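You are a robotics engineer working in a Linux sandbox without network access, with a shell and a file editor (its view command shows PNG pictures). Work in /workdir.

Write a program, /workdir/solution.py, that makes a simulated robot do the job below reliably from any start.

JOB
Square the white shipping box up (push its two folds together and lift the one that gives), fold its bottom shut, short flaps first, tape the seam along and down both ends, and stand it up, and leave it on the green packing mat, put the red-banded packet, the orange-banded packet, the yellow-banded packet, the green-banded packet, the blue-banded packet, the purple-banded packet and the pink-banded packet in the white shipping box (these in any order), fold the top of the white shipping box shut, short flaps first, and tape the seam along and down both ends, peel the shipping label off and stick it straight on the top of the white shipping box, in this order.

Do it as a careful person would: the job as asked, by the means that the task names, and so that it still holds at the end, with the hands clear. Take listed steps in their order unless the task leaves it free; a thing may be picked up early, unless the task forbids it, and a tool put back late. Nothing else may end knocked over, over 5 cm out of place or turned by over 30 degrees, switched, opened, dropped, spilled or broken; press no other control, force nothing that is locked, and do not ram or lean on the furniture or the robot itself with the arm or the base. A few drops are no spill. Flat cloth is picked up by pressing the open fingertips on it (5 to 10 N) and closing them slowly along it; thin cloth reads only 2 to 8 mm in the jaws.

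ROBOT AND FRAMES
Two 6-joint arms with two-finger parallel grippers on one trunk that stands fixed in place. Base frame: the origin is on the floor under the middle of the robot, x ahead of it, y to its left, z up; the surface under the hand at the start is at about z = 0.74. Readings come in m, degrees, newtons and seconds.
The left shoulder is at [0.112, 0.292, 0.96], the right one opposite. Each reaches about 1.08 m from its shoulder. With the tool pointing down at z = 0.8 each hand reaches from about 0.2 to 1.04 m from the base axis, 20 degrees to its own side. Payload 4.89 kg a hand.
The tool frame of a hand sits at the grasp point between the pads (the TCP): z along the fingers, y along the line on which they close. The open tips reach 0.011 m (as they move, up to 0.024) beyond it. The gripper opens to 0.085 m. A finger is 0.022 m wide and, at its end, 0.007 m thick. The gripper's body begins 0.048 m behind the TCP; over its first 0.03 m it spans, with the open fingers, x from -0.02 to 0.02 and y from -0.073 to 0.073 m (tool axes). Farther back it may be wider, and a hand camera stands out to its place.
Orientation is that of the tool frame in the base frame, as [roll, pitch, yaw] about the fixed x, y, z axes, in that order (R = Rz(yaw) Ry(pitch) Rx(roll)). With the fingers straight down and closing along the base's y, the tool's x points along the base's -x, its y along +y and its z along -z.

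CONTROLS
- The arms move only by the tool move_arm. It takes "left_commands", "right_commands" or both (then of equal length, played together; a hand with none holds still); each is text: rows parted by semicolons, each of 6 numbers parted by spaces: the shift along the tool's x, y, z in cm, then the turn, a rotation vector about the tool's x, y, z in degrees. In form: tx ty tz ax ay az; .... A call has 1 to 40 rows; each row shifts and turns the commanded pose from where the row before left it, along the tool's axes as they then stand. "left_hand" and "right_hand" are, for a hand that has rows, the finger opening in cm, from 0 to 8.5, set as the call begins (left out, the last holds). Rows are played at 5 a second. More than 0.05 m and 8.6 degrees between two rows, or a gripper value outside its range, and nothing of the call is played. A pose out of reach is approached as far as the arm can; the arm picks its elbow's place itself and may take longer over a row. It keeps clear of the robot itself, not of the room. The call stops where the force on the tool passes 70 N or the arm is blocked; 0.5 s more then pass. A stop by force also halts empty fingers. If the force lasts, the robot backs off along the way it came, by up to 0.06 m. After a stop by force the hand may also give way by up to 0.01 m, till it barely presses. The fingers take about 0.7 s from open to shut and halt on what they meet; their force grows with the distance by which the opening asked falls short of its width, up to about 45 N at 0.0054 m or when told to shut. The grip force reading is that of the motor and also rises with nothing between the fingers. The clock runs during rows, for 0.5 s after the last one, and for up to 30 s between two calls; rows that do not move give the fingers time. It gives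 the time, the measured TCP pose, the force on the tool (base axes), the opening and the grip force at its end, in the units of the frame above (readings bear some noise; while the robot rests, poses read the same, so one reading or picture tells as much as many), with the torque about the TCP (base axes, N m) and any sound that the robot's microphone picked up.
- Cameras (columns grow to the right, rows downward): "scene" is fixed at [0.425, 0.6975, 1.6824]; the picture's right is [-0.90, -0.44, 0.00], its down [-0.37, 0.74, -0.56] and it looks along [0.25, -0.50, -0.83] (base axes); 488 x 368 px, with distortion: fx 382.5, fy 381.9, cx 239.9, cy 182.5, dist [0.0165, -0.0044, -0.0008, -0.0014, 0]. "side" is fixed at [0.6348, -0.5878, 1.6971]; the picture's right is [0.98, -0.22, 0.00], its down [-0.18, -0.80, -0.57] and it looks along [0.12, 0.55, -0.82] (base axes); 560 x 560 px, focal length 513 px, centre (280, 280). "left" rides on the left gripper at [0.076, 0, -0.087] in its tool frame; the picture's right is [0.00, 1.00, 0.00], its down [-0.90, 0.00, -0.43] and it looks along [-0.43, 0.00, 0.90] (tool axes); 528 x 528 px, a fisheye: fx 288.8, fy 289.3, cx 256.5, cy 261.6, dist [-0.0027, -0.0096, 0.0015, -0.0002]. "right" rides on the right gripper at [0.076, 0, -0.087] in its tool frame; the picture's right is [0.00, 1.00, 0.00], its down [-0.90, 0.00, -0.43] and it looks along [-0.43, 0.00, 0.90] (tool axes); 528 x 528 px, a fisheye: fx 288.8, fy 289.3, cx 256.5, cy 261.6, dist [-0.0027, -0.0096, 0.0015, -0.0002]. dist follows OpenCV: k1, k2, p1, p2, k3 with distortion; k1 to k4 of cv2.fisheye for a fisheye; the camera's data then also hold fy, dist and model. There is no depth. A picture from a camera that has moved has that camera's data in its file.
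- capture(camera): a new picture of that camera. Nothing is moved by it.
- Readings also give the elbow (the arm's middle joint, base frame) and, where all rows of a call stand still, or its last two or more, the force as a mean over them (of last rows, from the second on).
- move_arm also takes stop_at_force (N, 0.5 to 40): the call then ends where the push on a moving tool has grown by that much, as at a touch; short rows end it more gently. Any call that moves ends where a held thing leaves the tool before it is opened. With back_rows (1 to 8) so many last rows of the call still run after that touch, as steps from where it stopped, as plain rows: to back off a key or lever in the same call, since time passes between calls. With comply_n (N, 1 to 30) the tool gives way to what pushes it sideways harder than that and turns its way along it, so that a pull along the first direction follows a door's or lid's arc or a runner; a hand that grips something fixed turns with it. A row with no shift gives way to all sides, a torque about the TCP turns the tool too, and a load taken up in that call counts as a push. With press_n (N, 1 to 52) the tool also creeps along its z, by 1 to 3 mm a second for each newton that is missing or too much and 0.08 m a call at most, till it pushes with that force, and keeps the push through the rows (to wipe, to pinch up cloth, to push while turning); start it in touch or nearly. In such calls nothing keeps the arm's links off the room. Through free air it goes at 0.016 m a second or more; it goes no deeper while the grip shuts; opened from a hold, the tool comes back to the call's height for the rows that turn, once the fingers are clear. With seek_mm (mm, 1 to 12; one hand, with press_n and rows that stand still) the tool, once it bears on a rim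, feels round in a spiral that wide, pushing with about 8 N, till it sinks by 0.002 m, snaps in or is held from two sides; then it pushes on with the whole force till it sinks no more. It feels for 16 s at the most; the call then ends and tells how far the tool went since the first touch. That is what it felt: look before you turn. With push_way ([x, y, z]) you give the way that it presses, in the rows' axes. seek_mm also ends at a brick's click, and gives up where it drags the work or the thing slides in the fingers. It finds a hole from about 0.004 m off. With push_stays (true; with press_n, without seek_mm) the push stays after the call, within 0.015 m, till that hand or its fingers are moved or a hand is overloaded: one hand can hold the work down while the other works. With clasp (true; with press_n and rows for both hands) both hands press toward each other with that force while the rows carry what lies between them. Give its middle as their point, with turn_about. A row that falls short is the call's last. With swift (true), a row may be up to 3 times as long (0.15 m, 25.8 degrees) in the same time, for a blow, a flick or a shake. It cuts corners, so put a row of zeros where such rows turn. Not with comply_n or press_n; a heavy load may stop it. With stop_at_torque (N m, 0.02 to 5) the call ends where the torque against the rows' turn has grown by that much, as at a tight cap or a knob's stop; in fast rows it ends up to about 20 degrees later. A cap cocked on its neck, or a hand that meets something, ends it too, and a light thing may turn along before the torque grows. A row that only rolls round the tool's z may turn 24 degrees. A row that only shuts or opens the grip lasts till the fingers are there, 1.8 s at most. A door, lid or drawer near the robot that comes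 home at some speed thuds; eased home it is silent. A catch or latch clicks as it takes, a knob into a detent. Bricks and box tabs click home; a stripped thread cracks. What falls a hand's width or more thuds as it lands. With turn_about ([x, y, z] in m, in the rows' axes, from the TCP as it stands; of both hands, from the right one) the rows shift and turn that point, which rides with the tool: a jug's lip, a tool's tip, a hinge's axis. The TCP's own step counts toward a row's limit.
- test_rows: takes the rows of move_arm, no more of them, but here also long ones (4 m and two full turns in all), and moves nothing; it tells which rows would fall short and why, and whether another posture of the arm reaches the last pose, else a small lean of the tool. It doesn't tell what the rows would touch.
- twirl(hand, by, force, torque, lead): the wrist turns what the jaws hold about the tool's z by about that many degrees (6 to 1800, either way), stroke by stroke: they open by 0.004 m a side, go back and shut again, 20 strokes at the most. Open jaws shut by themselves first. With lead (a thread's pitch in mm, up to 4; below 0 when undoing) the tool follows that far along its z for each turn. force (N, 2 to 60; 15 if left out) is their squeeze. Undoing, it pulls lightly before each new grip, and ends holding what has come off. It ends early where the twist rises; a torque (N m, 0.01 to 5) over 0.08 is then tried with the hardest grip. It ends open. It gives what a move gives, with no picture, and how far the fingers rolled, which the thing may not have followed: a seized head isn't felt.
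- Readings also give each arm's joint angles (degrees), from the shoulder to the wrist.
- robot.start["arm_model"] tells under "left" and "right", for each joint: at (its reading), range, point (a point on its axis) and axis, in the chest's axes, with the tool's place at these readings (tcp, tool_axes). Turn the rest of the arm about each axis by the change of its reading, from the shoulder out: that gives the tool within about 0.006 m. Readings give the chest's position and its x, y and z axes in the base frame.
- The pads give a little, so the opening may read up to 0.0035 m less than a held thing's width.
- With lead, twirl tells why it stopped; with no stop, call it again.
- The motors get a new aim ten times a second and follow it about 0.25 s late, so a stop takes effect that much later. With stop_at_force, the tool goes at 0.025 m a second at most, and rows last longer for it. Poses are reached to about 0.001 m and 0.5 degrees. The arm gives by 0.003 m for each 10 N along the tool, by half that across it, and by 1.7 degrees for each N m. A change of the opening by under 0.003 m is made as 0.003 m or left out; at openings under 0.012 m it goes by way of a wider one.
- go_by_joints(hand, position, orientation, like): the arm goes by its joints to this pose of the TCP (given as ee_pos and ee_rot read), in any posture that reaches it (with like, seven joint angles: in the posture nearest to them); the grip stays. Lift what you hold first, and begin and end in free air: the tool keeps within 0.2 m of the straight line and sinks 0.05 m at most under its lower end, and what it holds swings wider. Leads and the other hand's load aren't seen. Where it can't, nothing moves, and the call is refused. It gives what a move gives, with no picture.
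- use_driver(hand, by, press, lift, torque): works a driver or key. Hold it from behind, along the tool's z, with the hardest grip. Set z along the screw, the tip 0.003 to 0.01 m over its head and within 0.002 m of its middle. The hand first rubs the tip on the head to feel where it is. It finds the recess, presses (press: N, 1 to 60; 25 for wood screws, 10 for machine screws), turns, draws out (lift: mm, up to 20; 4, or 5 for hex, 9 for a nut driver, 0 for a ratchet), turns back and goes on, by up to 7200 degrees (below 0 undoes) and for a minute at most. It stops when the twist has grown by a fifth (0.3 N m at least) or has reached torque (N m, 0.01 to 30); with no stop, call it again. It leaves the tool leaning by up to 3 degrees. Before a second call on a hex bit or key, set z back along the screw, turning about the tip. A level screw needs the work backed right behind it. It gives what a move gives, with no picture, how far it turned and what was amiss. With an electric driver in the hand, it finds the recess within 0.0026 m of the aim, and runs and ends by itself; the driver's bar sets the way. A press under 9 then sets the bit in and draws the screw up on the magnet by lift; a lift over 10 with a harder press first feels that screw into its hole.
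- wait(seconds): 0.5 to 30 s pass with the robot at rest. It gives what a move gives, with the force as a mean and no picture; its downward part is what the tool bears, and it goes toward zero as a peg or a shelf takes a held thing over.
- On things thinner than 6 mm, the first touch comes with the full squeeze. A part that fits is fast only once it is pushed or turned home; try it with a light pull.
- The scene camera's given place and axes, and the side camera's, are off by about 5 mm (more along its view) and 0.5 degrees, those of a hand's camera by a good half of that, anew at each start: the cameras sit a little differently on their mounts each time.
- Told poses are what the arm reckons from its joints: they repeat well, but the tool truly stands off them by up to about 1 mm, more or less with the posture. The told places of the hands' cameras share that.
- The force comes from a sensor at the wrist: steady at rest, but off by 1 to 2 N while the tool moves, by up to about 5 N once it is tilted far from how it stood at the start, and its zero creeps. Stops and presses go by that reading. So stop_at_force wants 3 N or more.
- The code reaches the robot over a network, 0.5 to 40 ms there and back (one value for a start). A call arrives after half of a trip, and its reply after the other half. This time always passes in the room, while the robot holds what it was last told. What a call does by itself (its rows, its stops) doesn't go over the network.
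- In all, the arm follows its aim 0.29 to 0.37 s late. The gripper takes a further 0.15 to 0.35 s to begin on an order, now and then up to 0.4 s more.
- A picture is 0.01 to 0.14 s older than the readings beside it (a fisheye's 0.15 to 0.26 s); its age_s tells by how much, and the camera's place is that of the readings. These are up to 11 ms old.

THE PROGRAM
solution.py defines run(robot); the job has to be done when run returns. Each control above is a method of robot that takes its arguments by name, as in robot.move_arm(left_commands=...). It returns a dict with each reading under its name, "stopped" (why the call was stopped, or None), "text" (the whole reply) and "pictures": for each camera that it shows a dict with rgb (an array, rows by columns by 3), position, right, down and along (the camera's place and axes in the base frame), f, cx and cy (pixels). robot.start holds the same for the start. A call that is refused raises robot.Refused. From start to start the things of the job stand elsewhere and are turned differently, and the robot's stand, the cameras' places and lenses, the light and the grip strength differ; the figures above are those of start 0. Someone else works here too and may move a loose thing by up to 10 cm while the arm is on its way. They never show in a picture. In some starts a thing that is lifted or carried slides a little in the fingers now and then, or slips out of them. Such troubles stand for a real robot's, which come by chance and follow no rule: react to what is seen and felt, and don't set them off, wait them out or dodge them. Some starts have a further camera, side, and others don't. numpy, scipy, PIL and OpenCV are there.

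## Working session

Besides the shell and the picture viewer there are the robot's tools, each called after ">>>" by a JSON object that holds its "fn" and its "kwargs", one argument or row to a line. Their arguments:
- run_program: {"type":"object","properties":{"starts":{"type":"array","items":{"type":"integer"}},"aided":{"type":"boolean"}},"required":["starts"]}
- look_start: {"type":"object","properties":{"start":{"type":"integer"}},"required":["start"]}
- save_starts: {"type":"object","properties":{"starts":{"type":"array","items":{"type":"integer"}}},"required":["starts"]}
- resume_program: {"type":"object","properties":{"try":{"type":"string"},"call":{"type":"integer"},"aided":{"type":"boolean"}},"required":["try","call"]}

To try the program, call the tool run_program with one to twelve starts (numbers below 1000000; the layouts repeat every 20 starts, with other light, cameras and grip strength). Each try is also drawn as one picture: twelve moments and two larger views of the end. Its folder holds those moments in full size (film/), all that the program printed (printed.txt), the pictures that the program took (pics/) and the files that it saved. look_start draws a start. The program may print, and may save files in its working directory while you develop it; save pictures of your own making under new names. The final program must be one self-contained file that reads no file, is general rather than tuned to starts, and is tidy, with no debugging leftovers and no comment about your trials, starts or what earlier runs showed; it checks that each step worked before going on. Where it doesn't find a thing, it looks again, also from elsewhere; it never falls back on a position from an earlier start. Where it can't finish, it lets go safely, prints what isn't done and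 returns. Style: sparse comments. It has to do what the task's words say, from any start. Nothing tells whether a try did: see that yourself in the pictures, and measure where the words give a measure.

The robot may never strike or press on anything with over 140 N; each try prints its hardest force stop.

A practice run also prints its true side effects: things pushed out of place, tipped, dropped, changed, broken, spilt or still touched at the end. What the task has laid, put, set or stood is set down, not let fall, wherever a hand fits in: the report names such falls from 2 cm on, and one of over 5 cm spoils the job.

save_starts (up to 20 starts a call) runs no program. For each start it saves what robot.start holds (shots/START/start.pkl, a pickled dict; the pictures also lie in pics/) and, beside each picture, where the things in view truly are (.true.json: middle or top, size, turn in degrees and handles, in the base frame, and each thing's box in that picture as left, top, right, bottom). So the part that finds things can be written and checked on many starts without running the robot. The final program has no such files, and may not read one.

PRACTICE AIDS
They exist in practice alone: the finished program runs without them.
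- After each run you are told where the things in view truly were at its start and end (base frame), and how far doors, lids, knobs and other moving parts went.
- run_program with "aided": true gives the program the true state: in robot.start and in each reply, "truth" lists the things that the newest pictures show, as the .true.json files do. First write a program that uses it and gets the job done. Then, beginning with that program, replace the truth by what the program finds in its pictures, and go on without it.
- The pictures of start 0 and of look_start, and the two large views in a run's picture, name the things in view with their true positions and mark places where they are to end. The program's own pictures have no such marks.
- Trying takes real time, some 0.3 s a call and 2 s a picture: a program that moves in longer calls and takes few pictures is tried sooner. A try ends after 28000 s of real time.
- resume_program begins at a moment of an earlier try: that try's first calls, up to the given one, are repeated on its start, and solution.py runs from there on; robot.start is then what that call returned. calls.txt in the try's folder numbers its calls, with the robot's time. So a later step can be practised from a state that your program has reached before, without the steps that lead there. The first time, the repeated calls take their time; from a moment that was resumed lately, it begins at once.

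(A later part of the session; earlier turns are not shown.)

View /workdir/v/m.png

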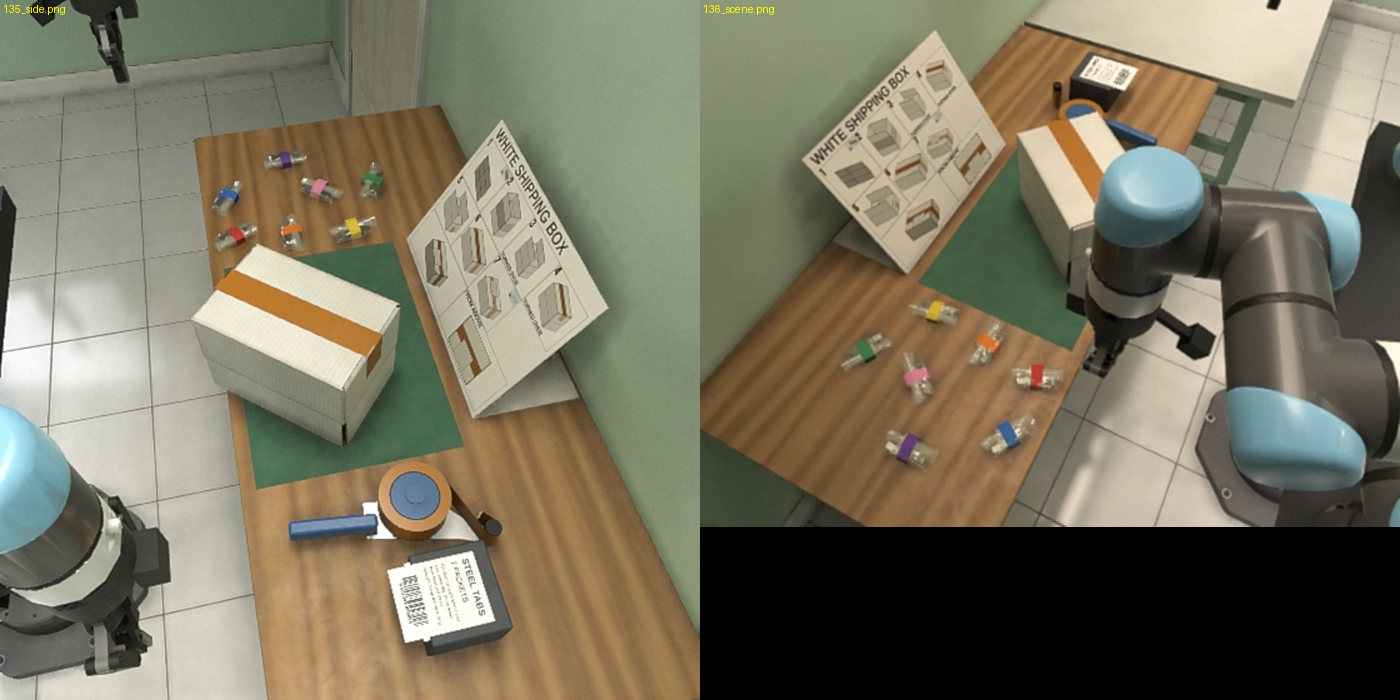

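```bash
cd /workdir && ls -la . src dev && cat solution.py && cat dev/job.py
```

```text
.:
total 48
drwxr-xr-x  9 agent agent 4096 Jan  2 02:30 .
drwxr-xr-x 22 root  root  4096 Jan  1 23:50 ..
drwxr-xr-x  3 agent agent 4096 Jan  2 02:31 dev
drwxr-xr-x  2 agent agent 4096 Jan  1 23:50 pics
drwxr-xr-x 27 agent agent 4096 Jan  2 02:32 runs
drwxr-xr-x 22 agent agent 4096 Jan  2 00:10 shots
-rw-r--r--  1 agent agent 1060 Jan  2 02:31 solution.py
drwxr-xr-x  2 agent agent 4096 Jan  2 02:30 src
drwxr-xr-x  3 agent agent 4096 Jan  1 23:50 start0
drwxr-xr-x  2 agent agent 4096 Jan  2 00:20 v

dev:
total 48
drwxr-xr-x 3 agent agent 4096 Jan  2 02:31 .
drwxr-xr-x 9 agent agent 4096 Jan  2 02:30 ..
drwxr-xr-x 2 agent agent 4096 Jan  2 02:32 __pycache__
-rw-r--r-- 1 agent agent 7215 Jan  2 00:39 base.py
-rw-r--r-- 1 agent agent 2035 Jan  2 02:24 col.py
-rw-r--r-- 1 agent agent  829 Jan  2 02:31 job.py
-rw-r--r-- 1 agent agent 1481 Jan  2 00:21 kin.py
-rw-r--r-- 1 agent agent 1172 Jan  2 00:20 mont.py
-rw-r--r-- 1 agent agent  839 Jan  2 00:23 ortho.py
-rw-r--r-- 1 agent agent 4215 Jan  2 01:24 steps.py

src:
total 36
drwxr-xr-x 2 agent agent 4096 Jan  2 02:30 .
drwxr-xr-x 9 agent agent 4096 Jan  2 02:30 ..
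-rw-r--r-- 1 agent agent 3715 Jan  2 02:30 a_geometry.py
-rw-r--r-- 1 agent agent 4754 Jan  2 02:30 b_arms.py
-rw-r--r-- 1 agent agent 6576 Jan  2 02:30 e_box.py
-rw-r--r-- 1 agent agent 4677 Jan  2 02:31 f_tape.py
import sys; sys.path.insert(0,'/workdir/dev')
from job import *
def run(robot):
    arms=Arms(robot); mx,my=0.748,0.05
    flat=planar(0.74,0.05,TABLE,0); goal=planar(mx-0.06,my,TABLE,0)
    arms.rest()
    drag_flat(arms,flat,goal); tell(arms,'drag')
    square_up(arms,goal,12); tell(arms,'square')
    lying=planar(goal[0,3],my+0.093,TABLE+HALF_W,0)
    yc=0.01
    up=planar(mx-0.07,yc,TABLE+OPEN_END,0)
    carry(arms,lying,up,(-OPEN_END,OPEN_END,-HALF_W,HALF_W)); tell(arms,'tumble')
    print(fold_short_flaps(arms,up,150)); tell(arms,'short')
    box=planar(mx-0.06,yc,TABLE+OPEN_END,45)
    carry(arms,up,box); tell(arms,'swing')
    print(fold_long_flaps(arms,box)); tell(arms,'long')
    arms.rest(); snap(arms)
    grasp=take_gun(arms,planar(0.67,-0.277,TABLE+GUN_HEIGHT,0)); print(arms.reply['right_joint angles'],things(arms).get('blue tape gun'))
    tape_seam(arms,box,GUN_GRASP); tell(arms,'taped'); print(set(arms.sounds))
    put_gun_back(arms,grasp); print(things(arms).get('blue tape gun'))
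    arms.rest(); snap(arms); snap(arms,'scene')
import glob
import numpy as np
np.set_printoptions(precision=4,suppress=True,linewidth=200)
def trace(*a): print(*[np.round(v,4) if isinstance(v,(np.ndarray,float)) else v for v in a])
for _f in sorted(glob.glob('/workdir/src/*.py')): exec(compile(open(_f).read(),_f,'exec'))
def things(arms): return {t['name'].replace('white shipping ',''):t for t in arms.reply.get('truth',[])}
def tell(arms,tag=''):
    th=things(arms)
    o=' '.join('%s=%.0f'%(''.join(w[0] for w in n.split()[1:]).upper()+('k' if 'back' in n else ''),t['now']) for n,t in sorted(th.items()) if 'now' in t and abs(t['now'])>0.6)
    for k in('box','box inside'):
        if k in th: o+=' %s %s %s'%(k,th[k].get('centre',th[k].get('top')),th[k]['yaw'])
    print('%s t=%.0f'%(tag,arms.reply['clock']),o)
def snap(arms,c='side'): arms.robot.capture(camera=c)
```

```bash
cd /workdir && cat src/a_geometry.py src/b_arms.py
```

```text
import re

import cv2
import numpy as np
from scipy.optimize import least_squares
from scipy.spatial.transform import Rotation

X, Y, Z = np.eye(3)
SIDE = {'left': 1, 'right': -1}
TABLE = 0.74

# The box, from the middle of its walls: half length, half width, half height, height of the shut face.
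HALF_L, HALF_W, HALF_H, LID = 0.1335, 0.0885, 0.0505, 0.0525
FLAP = 0.086
OPEN_END = HALF_H + FLAP
FLAT_HALF = 0.217
TAPING_YAW = 45

# The tape gun as it lies: origin in its handle, x toward its head, z up.
ROLLER, ROLLER_RADIUS = np.array([0.2325, -0.0355, 0]), 0.012
ROLL, ROLL_RADIUS = np.array([0.125, 0.026, 0.024]), 0.055
GUN_HEIGHT = 0.029


class Trouble(Exception):
    """A step has failed."""


# ---------------------------------------------------------------- geometry

def sin(deg):
    return np.sin(np.radians(deg))


def cos(deg):
    return np.cos(np.radians(deg))


def wrap(deg, period=360):
    return (deg + period / 2) % period - period / 2


def unit(v):
    v = np.asarray(v, float)
    return v / np.linalg.norm(v, axis=-1, keepdims=True)


def rot(axis, deg):
    return cv2.Rodrigues(unit(axis) * np.radians(deg))[0]


def frame(p=(0, 0, 0), R=np.eye(3)):
    M = np.eye(4)
    M[:3, :3], M[:3, 3] = R, p
    return M


def planar(x, y, z, yaw):
    return frame([x, y, z], rot(Z, yaw))


def yaw_of(M):
    return np.degrees(np.arctan2(M[1, 0], M[0, 0]))


def inv(M):
    return frame(-M[:3, :3].T @ M[:3, 3], M[:3, :3].T)


def apply(M, points):
    return np.asarray(points, float) @ M[:3, :3].T + M[:3, 3]


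def shifted(M, by):
    return frame(by) @ M


def turn_between(A, B):
    return Rotation.from_matrix(A[:3, :3].T @ B[:3, :3]).as_rotvec(degrees=True)


def gap(A, B):
    return np.linalg.norm(A[:3, 3] - B[:3, 3]), np.linalg.norm(turn_between(A, B))


def tool(p, z, x):
    z = unit(z)
    y = unit(np.cross(z, x))
    return frame(p, np.c_[np.cross(y, z), y, z])


def fingertips(p, z, x, opening=0.0):
    """Tool pose that puts the middle of the fingertips at p."""
    return tool(np.asarray(p, float) - (0.024 - 0.013 * (opening / 0.085) ** 2.2) * unit(z), z, x)


def touching(p, normal, z, x, out=0.0):
    """Tool pose whose shut fingertips touch a surface at p with their leading edge."""
    R = tool(p, z, x)[:3, :3]
    return fingertips(p + normal * (out + np.abs(normal @ R) @ [0.011, 0.007, 0]), z, x)


def wrist(hand, p, z):
    """The arm's stretch (1 when straight) and its wrist's axes for a tool at p along z."""
    c = p - 0.242 * z - [0.06, 0.42 * SIDE[hand], 0.96]
    heading = np.arctan2(c[1], c[0]) + SIDE[hand] * np.arcsin(min(1, 0.126 / np.hypot(c[0], c[1])))
    across = np.array([-np.sin(heading), np.cos(heading), 0])
    bend = unit(np.cross(z, across))
    joint = c - 0.1 * bend + 0.126 * SIDE[hand] * across
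    return np.linalg.norm(joint) / 0.817, bend, across


def roll_of(hand, P):
    """The last joint's angle at tool pose P."""
    z, x = P[:3, 2], P[:3, 0]
    zero = -wrist(hand, P[:3, 3], z)[1]
    return np.degrees(np.arctan2(np.cross(zero, x) @ z, zero @ x))


def in_reach(hand, P):
    stretch, _, across = wrist(hand, P[:3, 3], P[:3, 2])
    return 0.25 < stretch < 0.985 and abs(roll_of(hand, P)) < 173 and abs(across @ P[:3, 2]) < 0.95


def blend(hand, A, B, s):
    """A pose between A and B; wide turns go the way that the last joint can."""
    p = A[:3, 3] + s * (B[:3, 3] - A[:3, 3])
    turn = turn_between(A, B)
    if np.linalg.norm(turn) < 30:
        return frame(p, A[:3, :3] @ cv2.Rodrigues(np.radians(turn) * s)[0])
    z = unit(A[:3, 2] + s * (B[:3, 2] - A[:3, 2]))
    roll = roll_of(hand, A) + s * (roll_of(hand, B) - roll_of(hand, A))
    return tool(p, z, rot(z, roll) @ -wrist(hand, p, z)[1])


# ---------------------------------------------------------------- arms

class Arms:
    def __init__(self, robot):
        self.robot = robot
        self.reply = robot.start
        self.aim = {hand: self.pose(hand) for hand in SIDE}
        self.sounds = []

    def pose(self, hand):
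        R = Rotation.from_euler('xyz', self.reply[hand + '_ee_rot'], degrees=True).as_matrix()
        return frame(self.reply[hand + '_ee_pos'], R)

    def force(self, hand):
        return np.array(self.reply[hand + '_wrist_force'])

    def opening(self, hand):
        return self.reply[hand + '_gripper_width']

    def take(self, reply):
        self.reply = reply
        for line in re.findall(r'heard: (.*)', reply['text']):
            self.sounds += re.findall(r'\w+', line)

    def wait(self, seconds):
        self.take(self.robot.wait(seconds=seconds))

    def rows(self, ways, step, turn):
        last = {hand: self.aim[hand] for hand in ways}
        rows = []
        for i in range(max(map(len, ways.values()))):
            goal = {hand: way[min(i, len(way) - 1)] for hand, way in ways.items()}
            count = 1
            while True:
                part = [{hand: blend(hand, last[hand], goal[hand], k / count) for hand in ways}
                        for k in range(count + 1)]
                excess = max(np.max(np.divide(gap(a[hand], b[hand]), (step, turn)))
                             for a, b in zip(part, part[1:]) for hand in ways)
                if excess <= 1.001:
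                    break
                count = max(count + 1, int(np.ceil(count * excess - 0.001)))
            rows += part[1:]
            last = goal
        return rows

    def text(self, hand, rows):
        poses = [self.aim[hand]] + [row[hand] for row in rows]
        return ';'.join(' '.join('%.4f' % v for v in (*(inv(a) @ b)[:3, 3] * 100, *turn_between(a, b)))
                        for a, b in zip(poses, poses[1:]))

    def move(self, ways, step=0.04, turn=7.5, grip=None, still=0, touch=None, carrying=False):
        """Play the hands together through their waypoints. True if a touch of that many newtons ended it."""
        ways = {hand: [way] if isinstance(way, np.ndarray) else list(way) for hand, way in ways.items()}
        rows = self.rows(ways, step, turn)
        rows += rows[-1:] * still
        while rows:
            part = rows[:40]
            call = {hand + '_commands': self.text(hand, part) for hand in ways}
            call.update({hand + '_hand': 100 * grip for hand in ways if grip is not None})
            if touch:
                call['stop_at_force'] = touch
            self.take(self.robot.move_arm(**call))
            stopped = self.reply['stopped']
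            short = 'out of reach' in self.reply['text']
            for hand in ways:
                self.aim[hand] = self.pose(hand) if stopped or short else part[-1][hand]
            if stopped and 'held thing' in stopped:
                if carrying:
                    raise Trouble('the load slipped out of the fingers')
                row = int(re.search(r'row (\d+)', stopped).group(1))
                rows = self.rows({hand: [r[hand] for r in rows[row - 1:]] for hand in ways}, step, turn)
            elif stopped and touch:
                return True
            elif stopped:
                raise Trouble(stopped)
            elif short and any(gap(self.aim[hand], part[-1][hand])[0] > 0.004 for hand in ways):
                raise Trouble('a pose is out of reach')
            else:
                rows = rows[40:]
        return False

    def go(self, hand, way, **options):
        return self.move({hand: way}, **options)

    def shift(self, hands, by, **options):
        return self.move({hand: shifted(self.aim[hand], by) for hand in hands}, **options)

    def grip(self, hand, opening):
        self.go(hand, self.aim[hand], grip=opening, still=5)

    def press(self, hand, way, force, give, idle, reach):
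        """Advance along way until the push against it has grown from idle to force; give is in m per newton."""
        gone = 0.0
        for _ in range(12):
            missing = force - (idle - self.force(hand)) @ unit(way)
            if abs(missing) < max(0.9, 0.1 * force):
                break
            stride = np.clip(missing * give, -0.006, 0.006)
            if gone + stride > reach:
                raise Trouble('the %s hand met nothing to press on' % hand)
            gone += stride
            self.shift([hand], unit(way) * stride, still=3)
        return gone

    @staticmethod
    def rest_pose(hand):
        return tool([0.48, 0.42 * SIDE[hand], 1.1], -Z, -X)

    def rest(self, hands=SIDE, grip=None):
        self.move({hand: self.rest_pose(hand) for hand in hands}, grip=grip)
```

```bash
cd /workdir && cat src/e_box.py src/f_tape.py
```

```text
# ---------------------------------------------------------------- handling the box

def drag_flat(arms, flat, goal):
    """Slide the flat box over the mat under two fingertips."""
    def spot(hand, height):
        side = SIDE[hand]
        return fingertips([-0.015, side * 0.13, height], [0.15, -side * 0.25, -1], -X)

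    arms.move({hand: [flat @ spot(hand, 0.12), flat @ spot(hand, 0.03)] for hand in SIDE}, grip=0, still=3)
    idle = {hand: arms.force(hand) for hand in SIDE}
    arms.move({hand: flat @ spot(hand, 0.007) for hand in SIDE}, step=0.008, still=3)
    for hand in SIDE:
        arms.press(hand, -Z, 9, 0.0003, idle[hand], 0.012)
    held = {hand: inv(flat) @ arms.aim[hand] for hand in SIDE}
    path = [blend('left', flat, goal, s) for s in np.linspace(0, 1, 7)[1:]]
    arms.move({hand: [M @ held[hand] for M in path] for hand in SIDE}, step=0.012)
    arms.shift(SIDE, 0.1 * Z, step=0.02)


def square_up(arms, flat, hold):
    """Push the folds together, lift the right one and bend it past square, so that it springs back to square."""
    def fold(hand, y, height, lean):
        inward = -SIDE[hand]
        z, face = np.array([0, inward * sin(lean), -cos(lean)]), np.array([0, inward * cos(lean), sin(lean)])
        return flat @ fingertips(np.array([0, y, height]) - 0.007 * face, z, -X)

    def left(angle, push):
        lean = np.interp(angle, [15, 50, 90], [10, 20, 35])
        return fold('left', 0.215 - push, 0.0035 + 0.014 * max(0, sin(lean) - 0.17), lean)

    def right(angle, push, inset):
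        arm = 0.17 - inset
        return fold('right', -0.045 - arm * cos(angle) + push, 0.004 + arm * sin(angle), 10)

    arms.move({'left': fold('left', 0.227, 0.11, 10), 'right': fold('right', -0.227, 0.11, 10)}, grip=0)
    arms.move({'left': fold('left', 0.225, 0.0035, 10), 'right': fold('right', -0.225, 0.010, 10)}, step=0.02)
    arms.move({'left': left(2, 0.014), 'right': right(2, 0.014, 0)}, step=0.005)
    arc = [(6, .014, 0), (12, .012, 0), (20, .008, 0), (30, .005, 0), (40, .004, 0), (50, .003, .002),
           (60, .002, .004), (70, .001, .006), (80, .001, .008), (88, 0, .009)]
    arms.move({'left': [left(*step[:2]) for step in arc], 'right': [right(*step) for step in arc]}, step=0.015)
    arms.go('left', [shifted(arms.aim['left'], flat[:3, :3] @ [0, 0.06, 0.06]), fold('left', 0.365, 0.2, 10)])
    arms.go('right', [right(angle, 0, 0.011) for angle in (100, 110, 120, 128, 134)], step=0.012)
    arms.wait(hold)
    arms.shift(['right'], 0.08 * Z, step=0.006)
    arms.shift(['right'], [0, -0.1, 0.08])


def carry(arms, box, goal, section=None):
    """Clasp the box by its ends and set it down at goal; with its section (near, far, low, high) also roll
    it over, away from the robot."""
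    lean = 55 if section else 42
    ahead = unit(X - Z)

    def clasp(hand, out):
        inward = -SIDE[hand] * Y
        z, face = cos(lean) * ahead + sin(lean) * inward, cos(lean) * inward - sin(lean) * ahead
        return fingertips(-inward * (HALF_L + out) - 0.02 * ahead - 0.011 * face, z, -face, 0.05)

    arms.move({hand: [shifted(box @ clasp(hand, 0.045), 0.13 * Z), box @ clasp(hand, 0.025)] for hand in SIDE},
              grip=0.05, still=2)
    idle = {hand: arms.force(hand) for hand in SIDE}
    arms.move({hand: box @ clasp(hand, -0.005) for hand in SIDE}, step=0.008, still=3)
    squeeze = np.mean([SIDE[hand] * (arms.force(hand) - idle[hand]) @ box[:3, 1] for hand in SIDE])
    if squeeze < 6:
        arms.move({hand: box @ clasp(hand, 0.04) for hand in SIDE})
        arms.shift(SIDE, 0.15 * Z)
        raise Trouble('the hands did not find the ends of the box')

    path = []
    for s in np.linspace(0, 1, 16):
        p, pitch = box[:3, 3] + s * (goal[:3, 3] - box[:3, 3]), 90 * s if section else 0
        if section:
            p[2] = TABLE - section[2] * cos(pitch) + section[1] * sin(pitch)
        path.append(frame(p + 0.008 * Z, rot(Z, yaw_of(box) + s * (yaw_of(goal) - yaw_of(box))) @ rot(Y, pitch)))
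    arms.move({hand: [M @ clasp(hand, -0.005) for M in path] for hand in SIDE}, step=0.02, turn=6.1, still=2)
    arms.shift(SIDE, -0.014 * Z, step=0.002, touch=3)
    arms.move({hand: shifted(arms.aim[hand], SIDE[hand] * 0.04 * goal[:3, 1]) for hand in SIDE}, step=0.01)
    arms.move({hand: shifted(arms.aim[hand], SIDE[hand] * 0.02 * goal[:3, 1] + 0.17 * Z) for hand in SIDE})


def fold_short_flaps(arms, box, bend):
    """Both at once, so that their pushes cancel; bent far in and held, they stay about level."""
    def at(hand, angle, out=0.002):
        outward = SIDE[hand] * Y
        along, normal = cos(angle) * Z - sin(angle) * outward, cos(angle) * outward + sin(angle) * Z
        lean = np.interp(angle, [0, 90, 130, 165], [35, 30, 22, 9])
        point = 0.1317 * outward + 0.047 * Z + 0.068 * along
        return box @ touching(point, normal, -sin(lean) * outward - cos(lean) * Z, outward, out)

    arms.move({hand: [shifted(at(hand, 0, 0.04), 0.05 * Z), at(hand, 0, 0.012)] for hand in SIDE}, grip=0)
    blocked = arms.move({hand: [at(hand, a) for a in np.linspace(0, bend, 16)] for hand in SIDE},
                        step=0.006, touch=22)
    arms.wait(12)
    arms.move({hand: [at(hand, a, 0.004) for a in (125, 100, 75, 50)] for hand in SIDE}, step=0.015)
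    arms.move({hand: shifted(arms.aim[hand], SIDE[hand] * 0.06 * box[:3, 1] + 0.09 * Z) for hand in SIDE})
    return not blocked


def fold_long_flaps(arms, box):
    """True once they are creased; False if they catch on short flaps that stand too high."""
    def at(hand, angle, out=0.002):
        outward, own_side = SIDE[hand] * box[:3, 0], SIDE[hand] * Y
        along, normal = cos(angle) * Z - sin(angle) * outward, cos(angle) * outward + sin(angle) * Z
        point = box[:3, 3] + 0.0867 * outward + 0.051 * Z + 0.066 * along
        return touching(point, normal, -sin(38) * own_side - cos(38) * Z, outward, out)

    arms.move({hand: [shifted(at(hand, 0, 0.04), 0.06 * Z), at(hand, 0, 0.014)] for hand in SIDE}, grip=0)
    caught = arms.move({hand: [at(hand, a) for a in np.linspace(0, 50, 6)] for hand in SIDE}, step=0.005, touch=18)
    if caught:
        arms.move({hand: at(hand, 0, 0.03) for hand in SIDE}, step=0.01)
    else:
        arms.move({hand: [at(hand, a) for a in np.linspace(60, 92, 4)] for hand in SIDE}, step=0.008)
        arms.wait(8)
        arms.move({hand: [at(hand, a, 0.004) for a in (75, 60, 45, 30)] for hand in SIDE}, step=0.012)
    arms.move({hand: shifted(arms.aim[hand], [0, SIDE[hand] * 0.08, 0.08]) for hand in SIDE})
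    return not caught


# ---------------------------------------------------------------- taping

ROLLER_PUSH = 8
GUN_GRASP = tool([0.035, 0, 0], [sin(18), 0, -cos(18)], X)


def gun_grasp(gun):
    """The grasp on the lying gun, turned by the few degrees that keep the last joint off its stop."""
    for turn in (0, 2, -2, 4, -4, 6, -6, 8, -8, 10, -10):
        pose = gun @ frame(GUN_GRASP[:3, 3], rot(Z, turn) @ GUN_GRASP[:3, :3])
        if all(in_reach('right', shifted(pose, up * Z)) for up in (0, 0.06, 0.12)):
            return pose
    raise Trouble('the tape gun is out of reach')


def gun_carry_pose(grasp):
    p = np.array([min(grasp[0, 3], 0.68), grasp[1, 3], 1.1])
    z = unit([1, 0, -1])
    return tool(p, z, rot(z, 0.9 * roll_of('right', grasp)) @ -wrist('right', p, z)[1])


def take_gun(arms, gun):
    grasp = gun_grasp(gun)
    arms.go('right', [gun_carry_pose(grasp), shifted(grasp, 0.12 * Z)], grip=0.055)
    arms.go('right', shifted(grasp, 0.05 * Z))
    if arms.go('right', grasp, step=0.005, touch=15):
        arms.shift(['right'], 0.1 * Z)
        raise Trouble('the fingers landed on the tape gun')
    arms.grip('right', 0)
    if not 0.016 < arms.opening('right') < 0.027:
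        arms.grip('right', 0.055)
        arms.shift(['right'], 0.1 * Z)
        raise Trouble('the fingers missed the handle of the tape gun')
    arms.go('right', [shifted(grasp, 0.12 * Z), gun_carry_pose(grasp)], step=0.025, carrying=True)
    return grasp


def put_gun_back(arms, grasp):
    arms.go('right', [gun_carry_pose(grasp), shifted(grasp, 0.12 * Z), shifted(grasp, 0.03 * Z)],
            step=0.03, still=2, carrying=True)
    arms.go('right', shifted(grasp, -0.003 * Z), step=0.003, touch=7)
    arms.grip('right', 0.055)
    arms.go('right', [shifted(grasp, 0.12 * Z), gun_carry_pose(grasp)])


def hold_down(arms, over, onto, grip, force):
    arms.go('left', over, grip=grip, still=3)
    idle = arms.force('left')
    arms.go('left', onto, step=0.008, still=3)
    arms.press('left', -Z, force, 0.0004, idle, 0.02)


def tape_seam(arms, box, held):
    """One strip, up the right end, along the seam and down the left end; held is the tool's pose on the gun."""
    def gun(y, z, lean, x=0.0):
        R = rot(X, -lean) @ np.c_[-Z, -Y, -X]
        return box @ frame(np.array([x, y, z]) - R @ ROLLER, R) @ held

    def across(y, height):
        return box @ fingertips([0, y, height + 0.0055], [0, -sin(30), -cos(30)], Y, 0.085)

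    def beside(height):
        z = box[:3, :3] @ unit([-0.75, -0.6, -1])
        return touching(apply(box, [0.071, 0.085, height]), Z, z, -X)

    def land(into, give):
        into, idle = box[:3, :3] @ into, arms.force('right')
        arms.shift(['right'], 0.005 * into, step=0.003, still=3, carrying=True)
        arms.press('right', into, ROLLER_PUSH, give, idle, 0.03)
        return into, ROLLER_PUSH, give, idle

    def roll(push, *strokes):
        for stroke in strokes:
            arms.shift(['right'], box[:3, :3] @ stroke, step=0.006, still=3, carrying=True)
            trace('rolled', (arms.force('right') - push[3]) @ box[:3, :3], apply(inv(box) @ arms.aim['right'] @ inv(held), ROLLER), arms.sounds.count('rip'))
            arms.press('right', *push, 0.012)

    def steer(*poses):
        arms.go('right', [gun(*pose) for pose in poses], step=0.008, turn=5, still=3, carrying=True)

    wall, top = HALF_L + ROLLER_RADIUS, LID + ROLLER_RADIUS
    arms.go('right', [gun(-wall - 0.04, 0.08, -25), gun(-wall - 0.02, 0.002, -40)], step=0.03, carrying=True)
    hold_down(arms, [across(0.1, 0.19), across(0.1, 0.12)], across(0.1, LID - 0.006), 0.085, 26)
    steer((-wall - 0.004, 0.002, -40))
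    roll(land(Y, 0.001), 0.024 * Z, 0.024 * Z)
    steer((-wall - 0.003, 0.048, -40), (-wall - 0.003, 0.058, -30), (-wall + 0.001, top + 0.001, -10),
          (-HALF_L, top + 0.004, 15), (-0.117, top + 0.004, 35))
    push = land(-Z, 0.0005)
    roll(push, 0.025 * Y, 0.028 * Y)
    arms.go('left', [across(0.1, LID + 0.01), across(0.12, 0.11)], step=0.012)
    hold_down(arms, [beside(0.12), beside(0.07)], beside(LID - 0.003), 0, 24)
    roll(push, 0.05 * Y, 0.05 * Y, 0.05 * Y, 0.04 * Y)
    steer((0.124, top + 0.004, 35), (HALF_L + 0.004, top + 0.004, 45), (wall + 0.003, top - 0.003, 55),
          (wall + 0.004, 0.048, 60))
    roll(land(-Y, 0.001), -0.023 * Z, -0.023 * Z)
    steer((wall + 0.004, 0.001, 60), (wall + 0.012, 0.001, 42))
    arms.go('right', [gun(wall + 0.04, 0.04, 42), gun(wall + 0.02, 0.13, 45, -0.02),
                      gun(0.05, 0.14, 30, -0.04), gun(-0.14, 0.14, 0, -0.02)], step=0.03, carrying=True)
    arms.go('left', [beside(LID + 0.01), shifted(beside(0.13), 0.08 * Y)], step=0.015)
```

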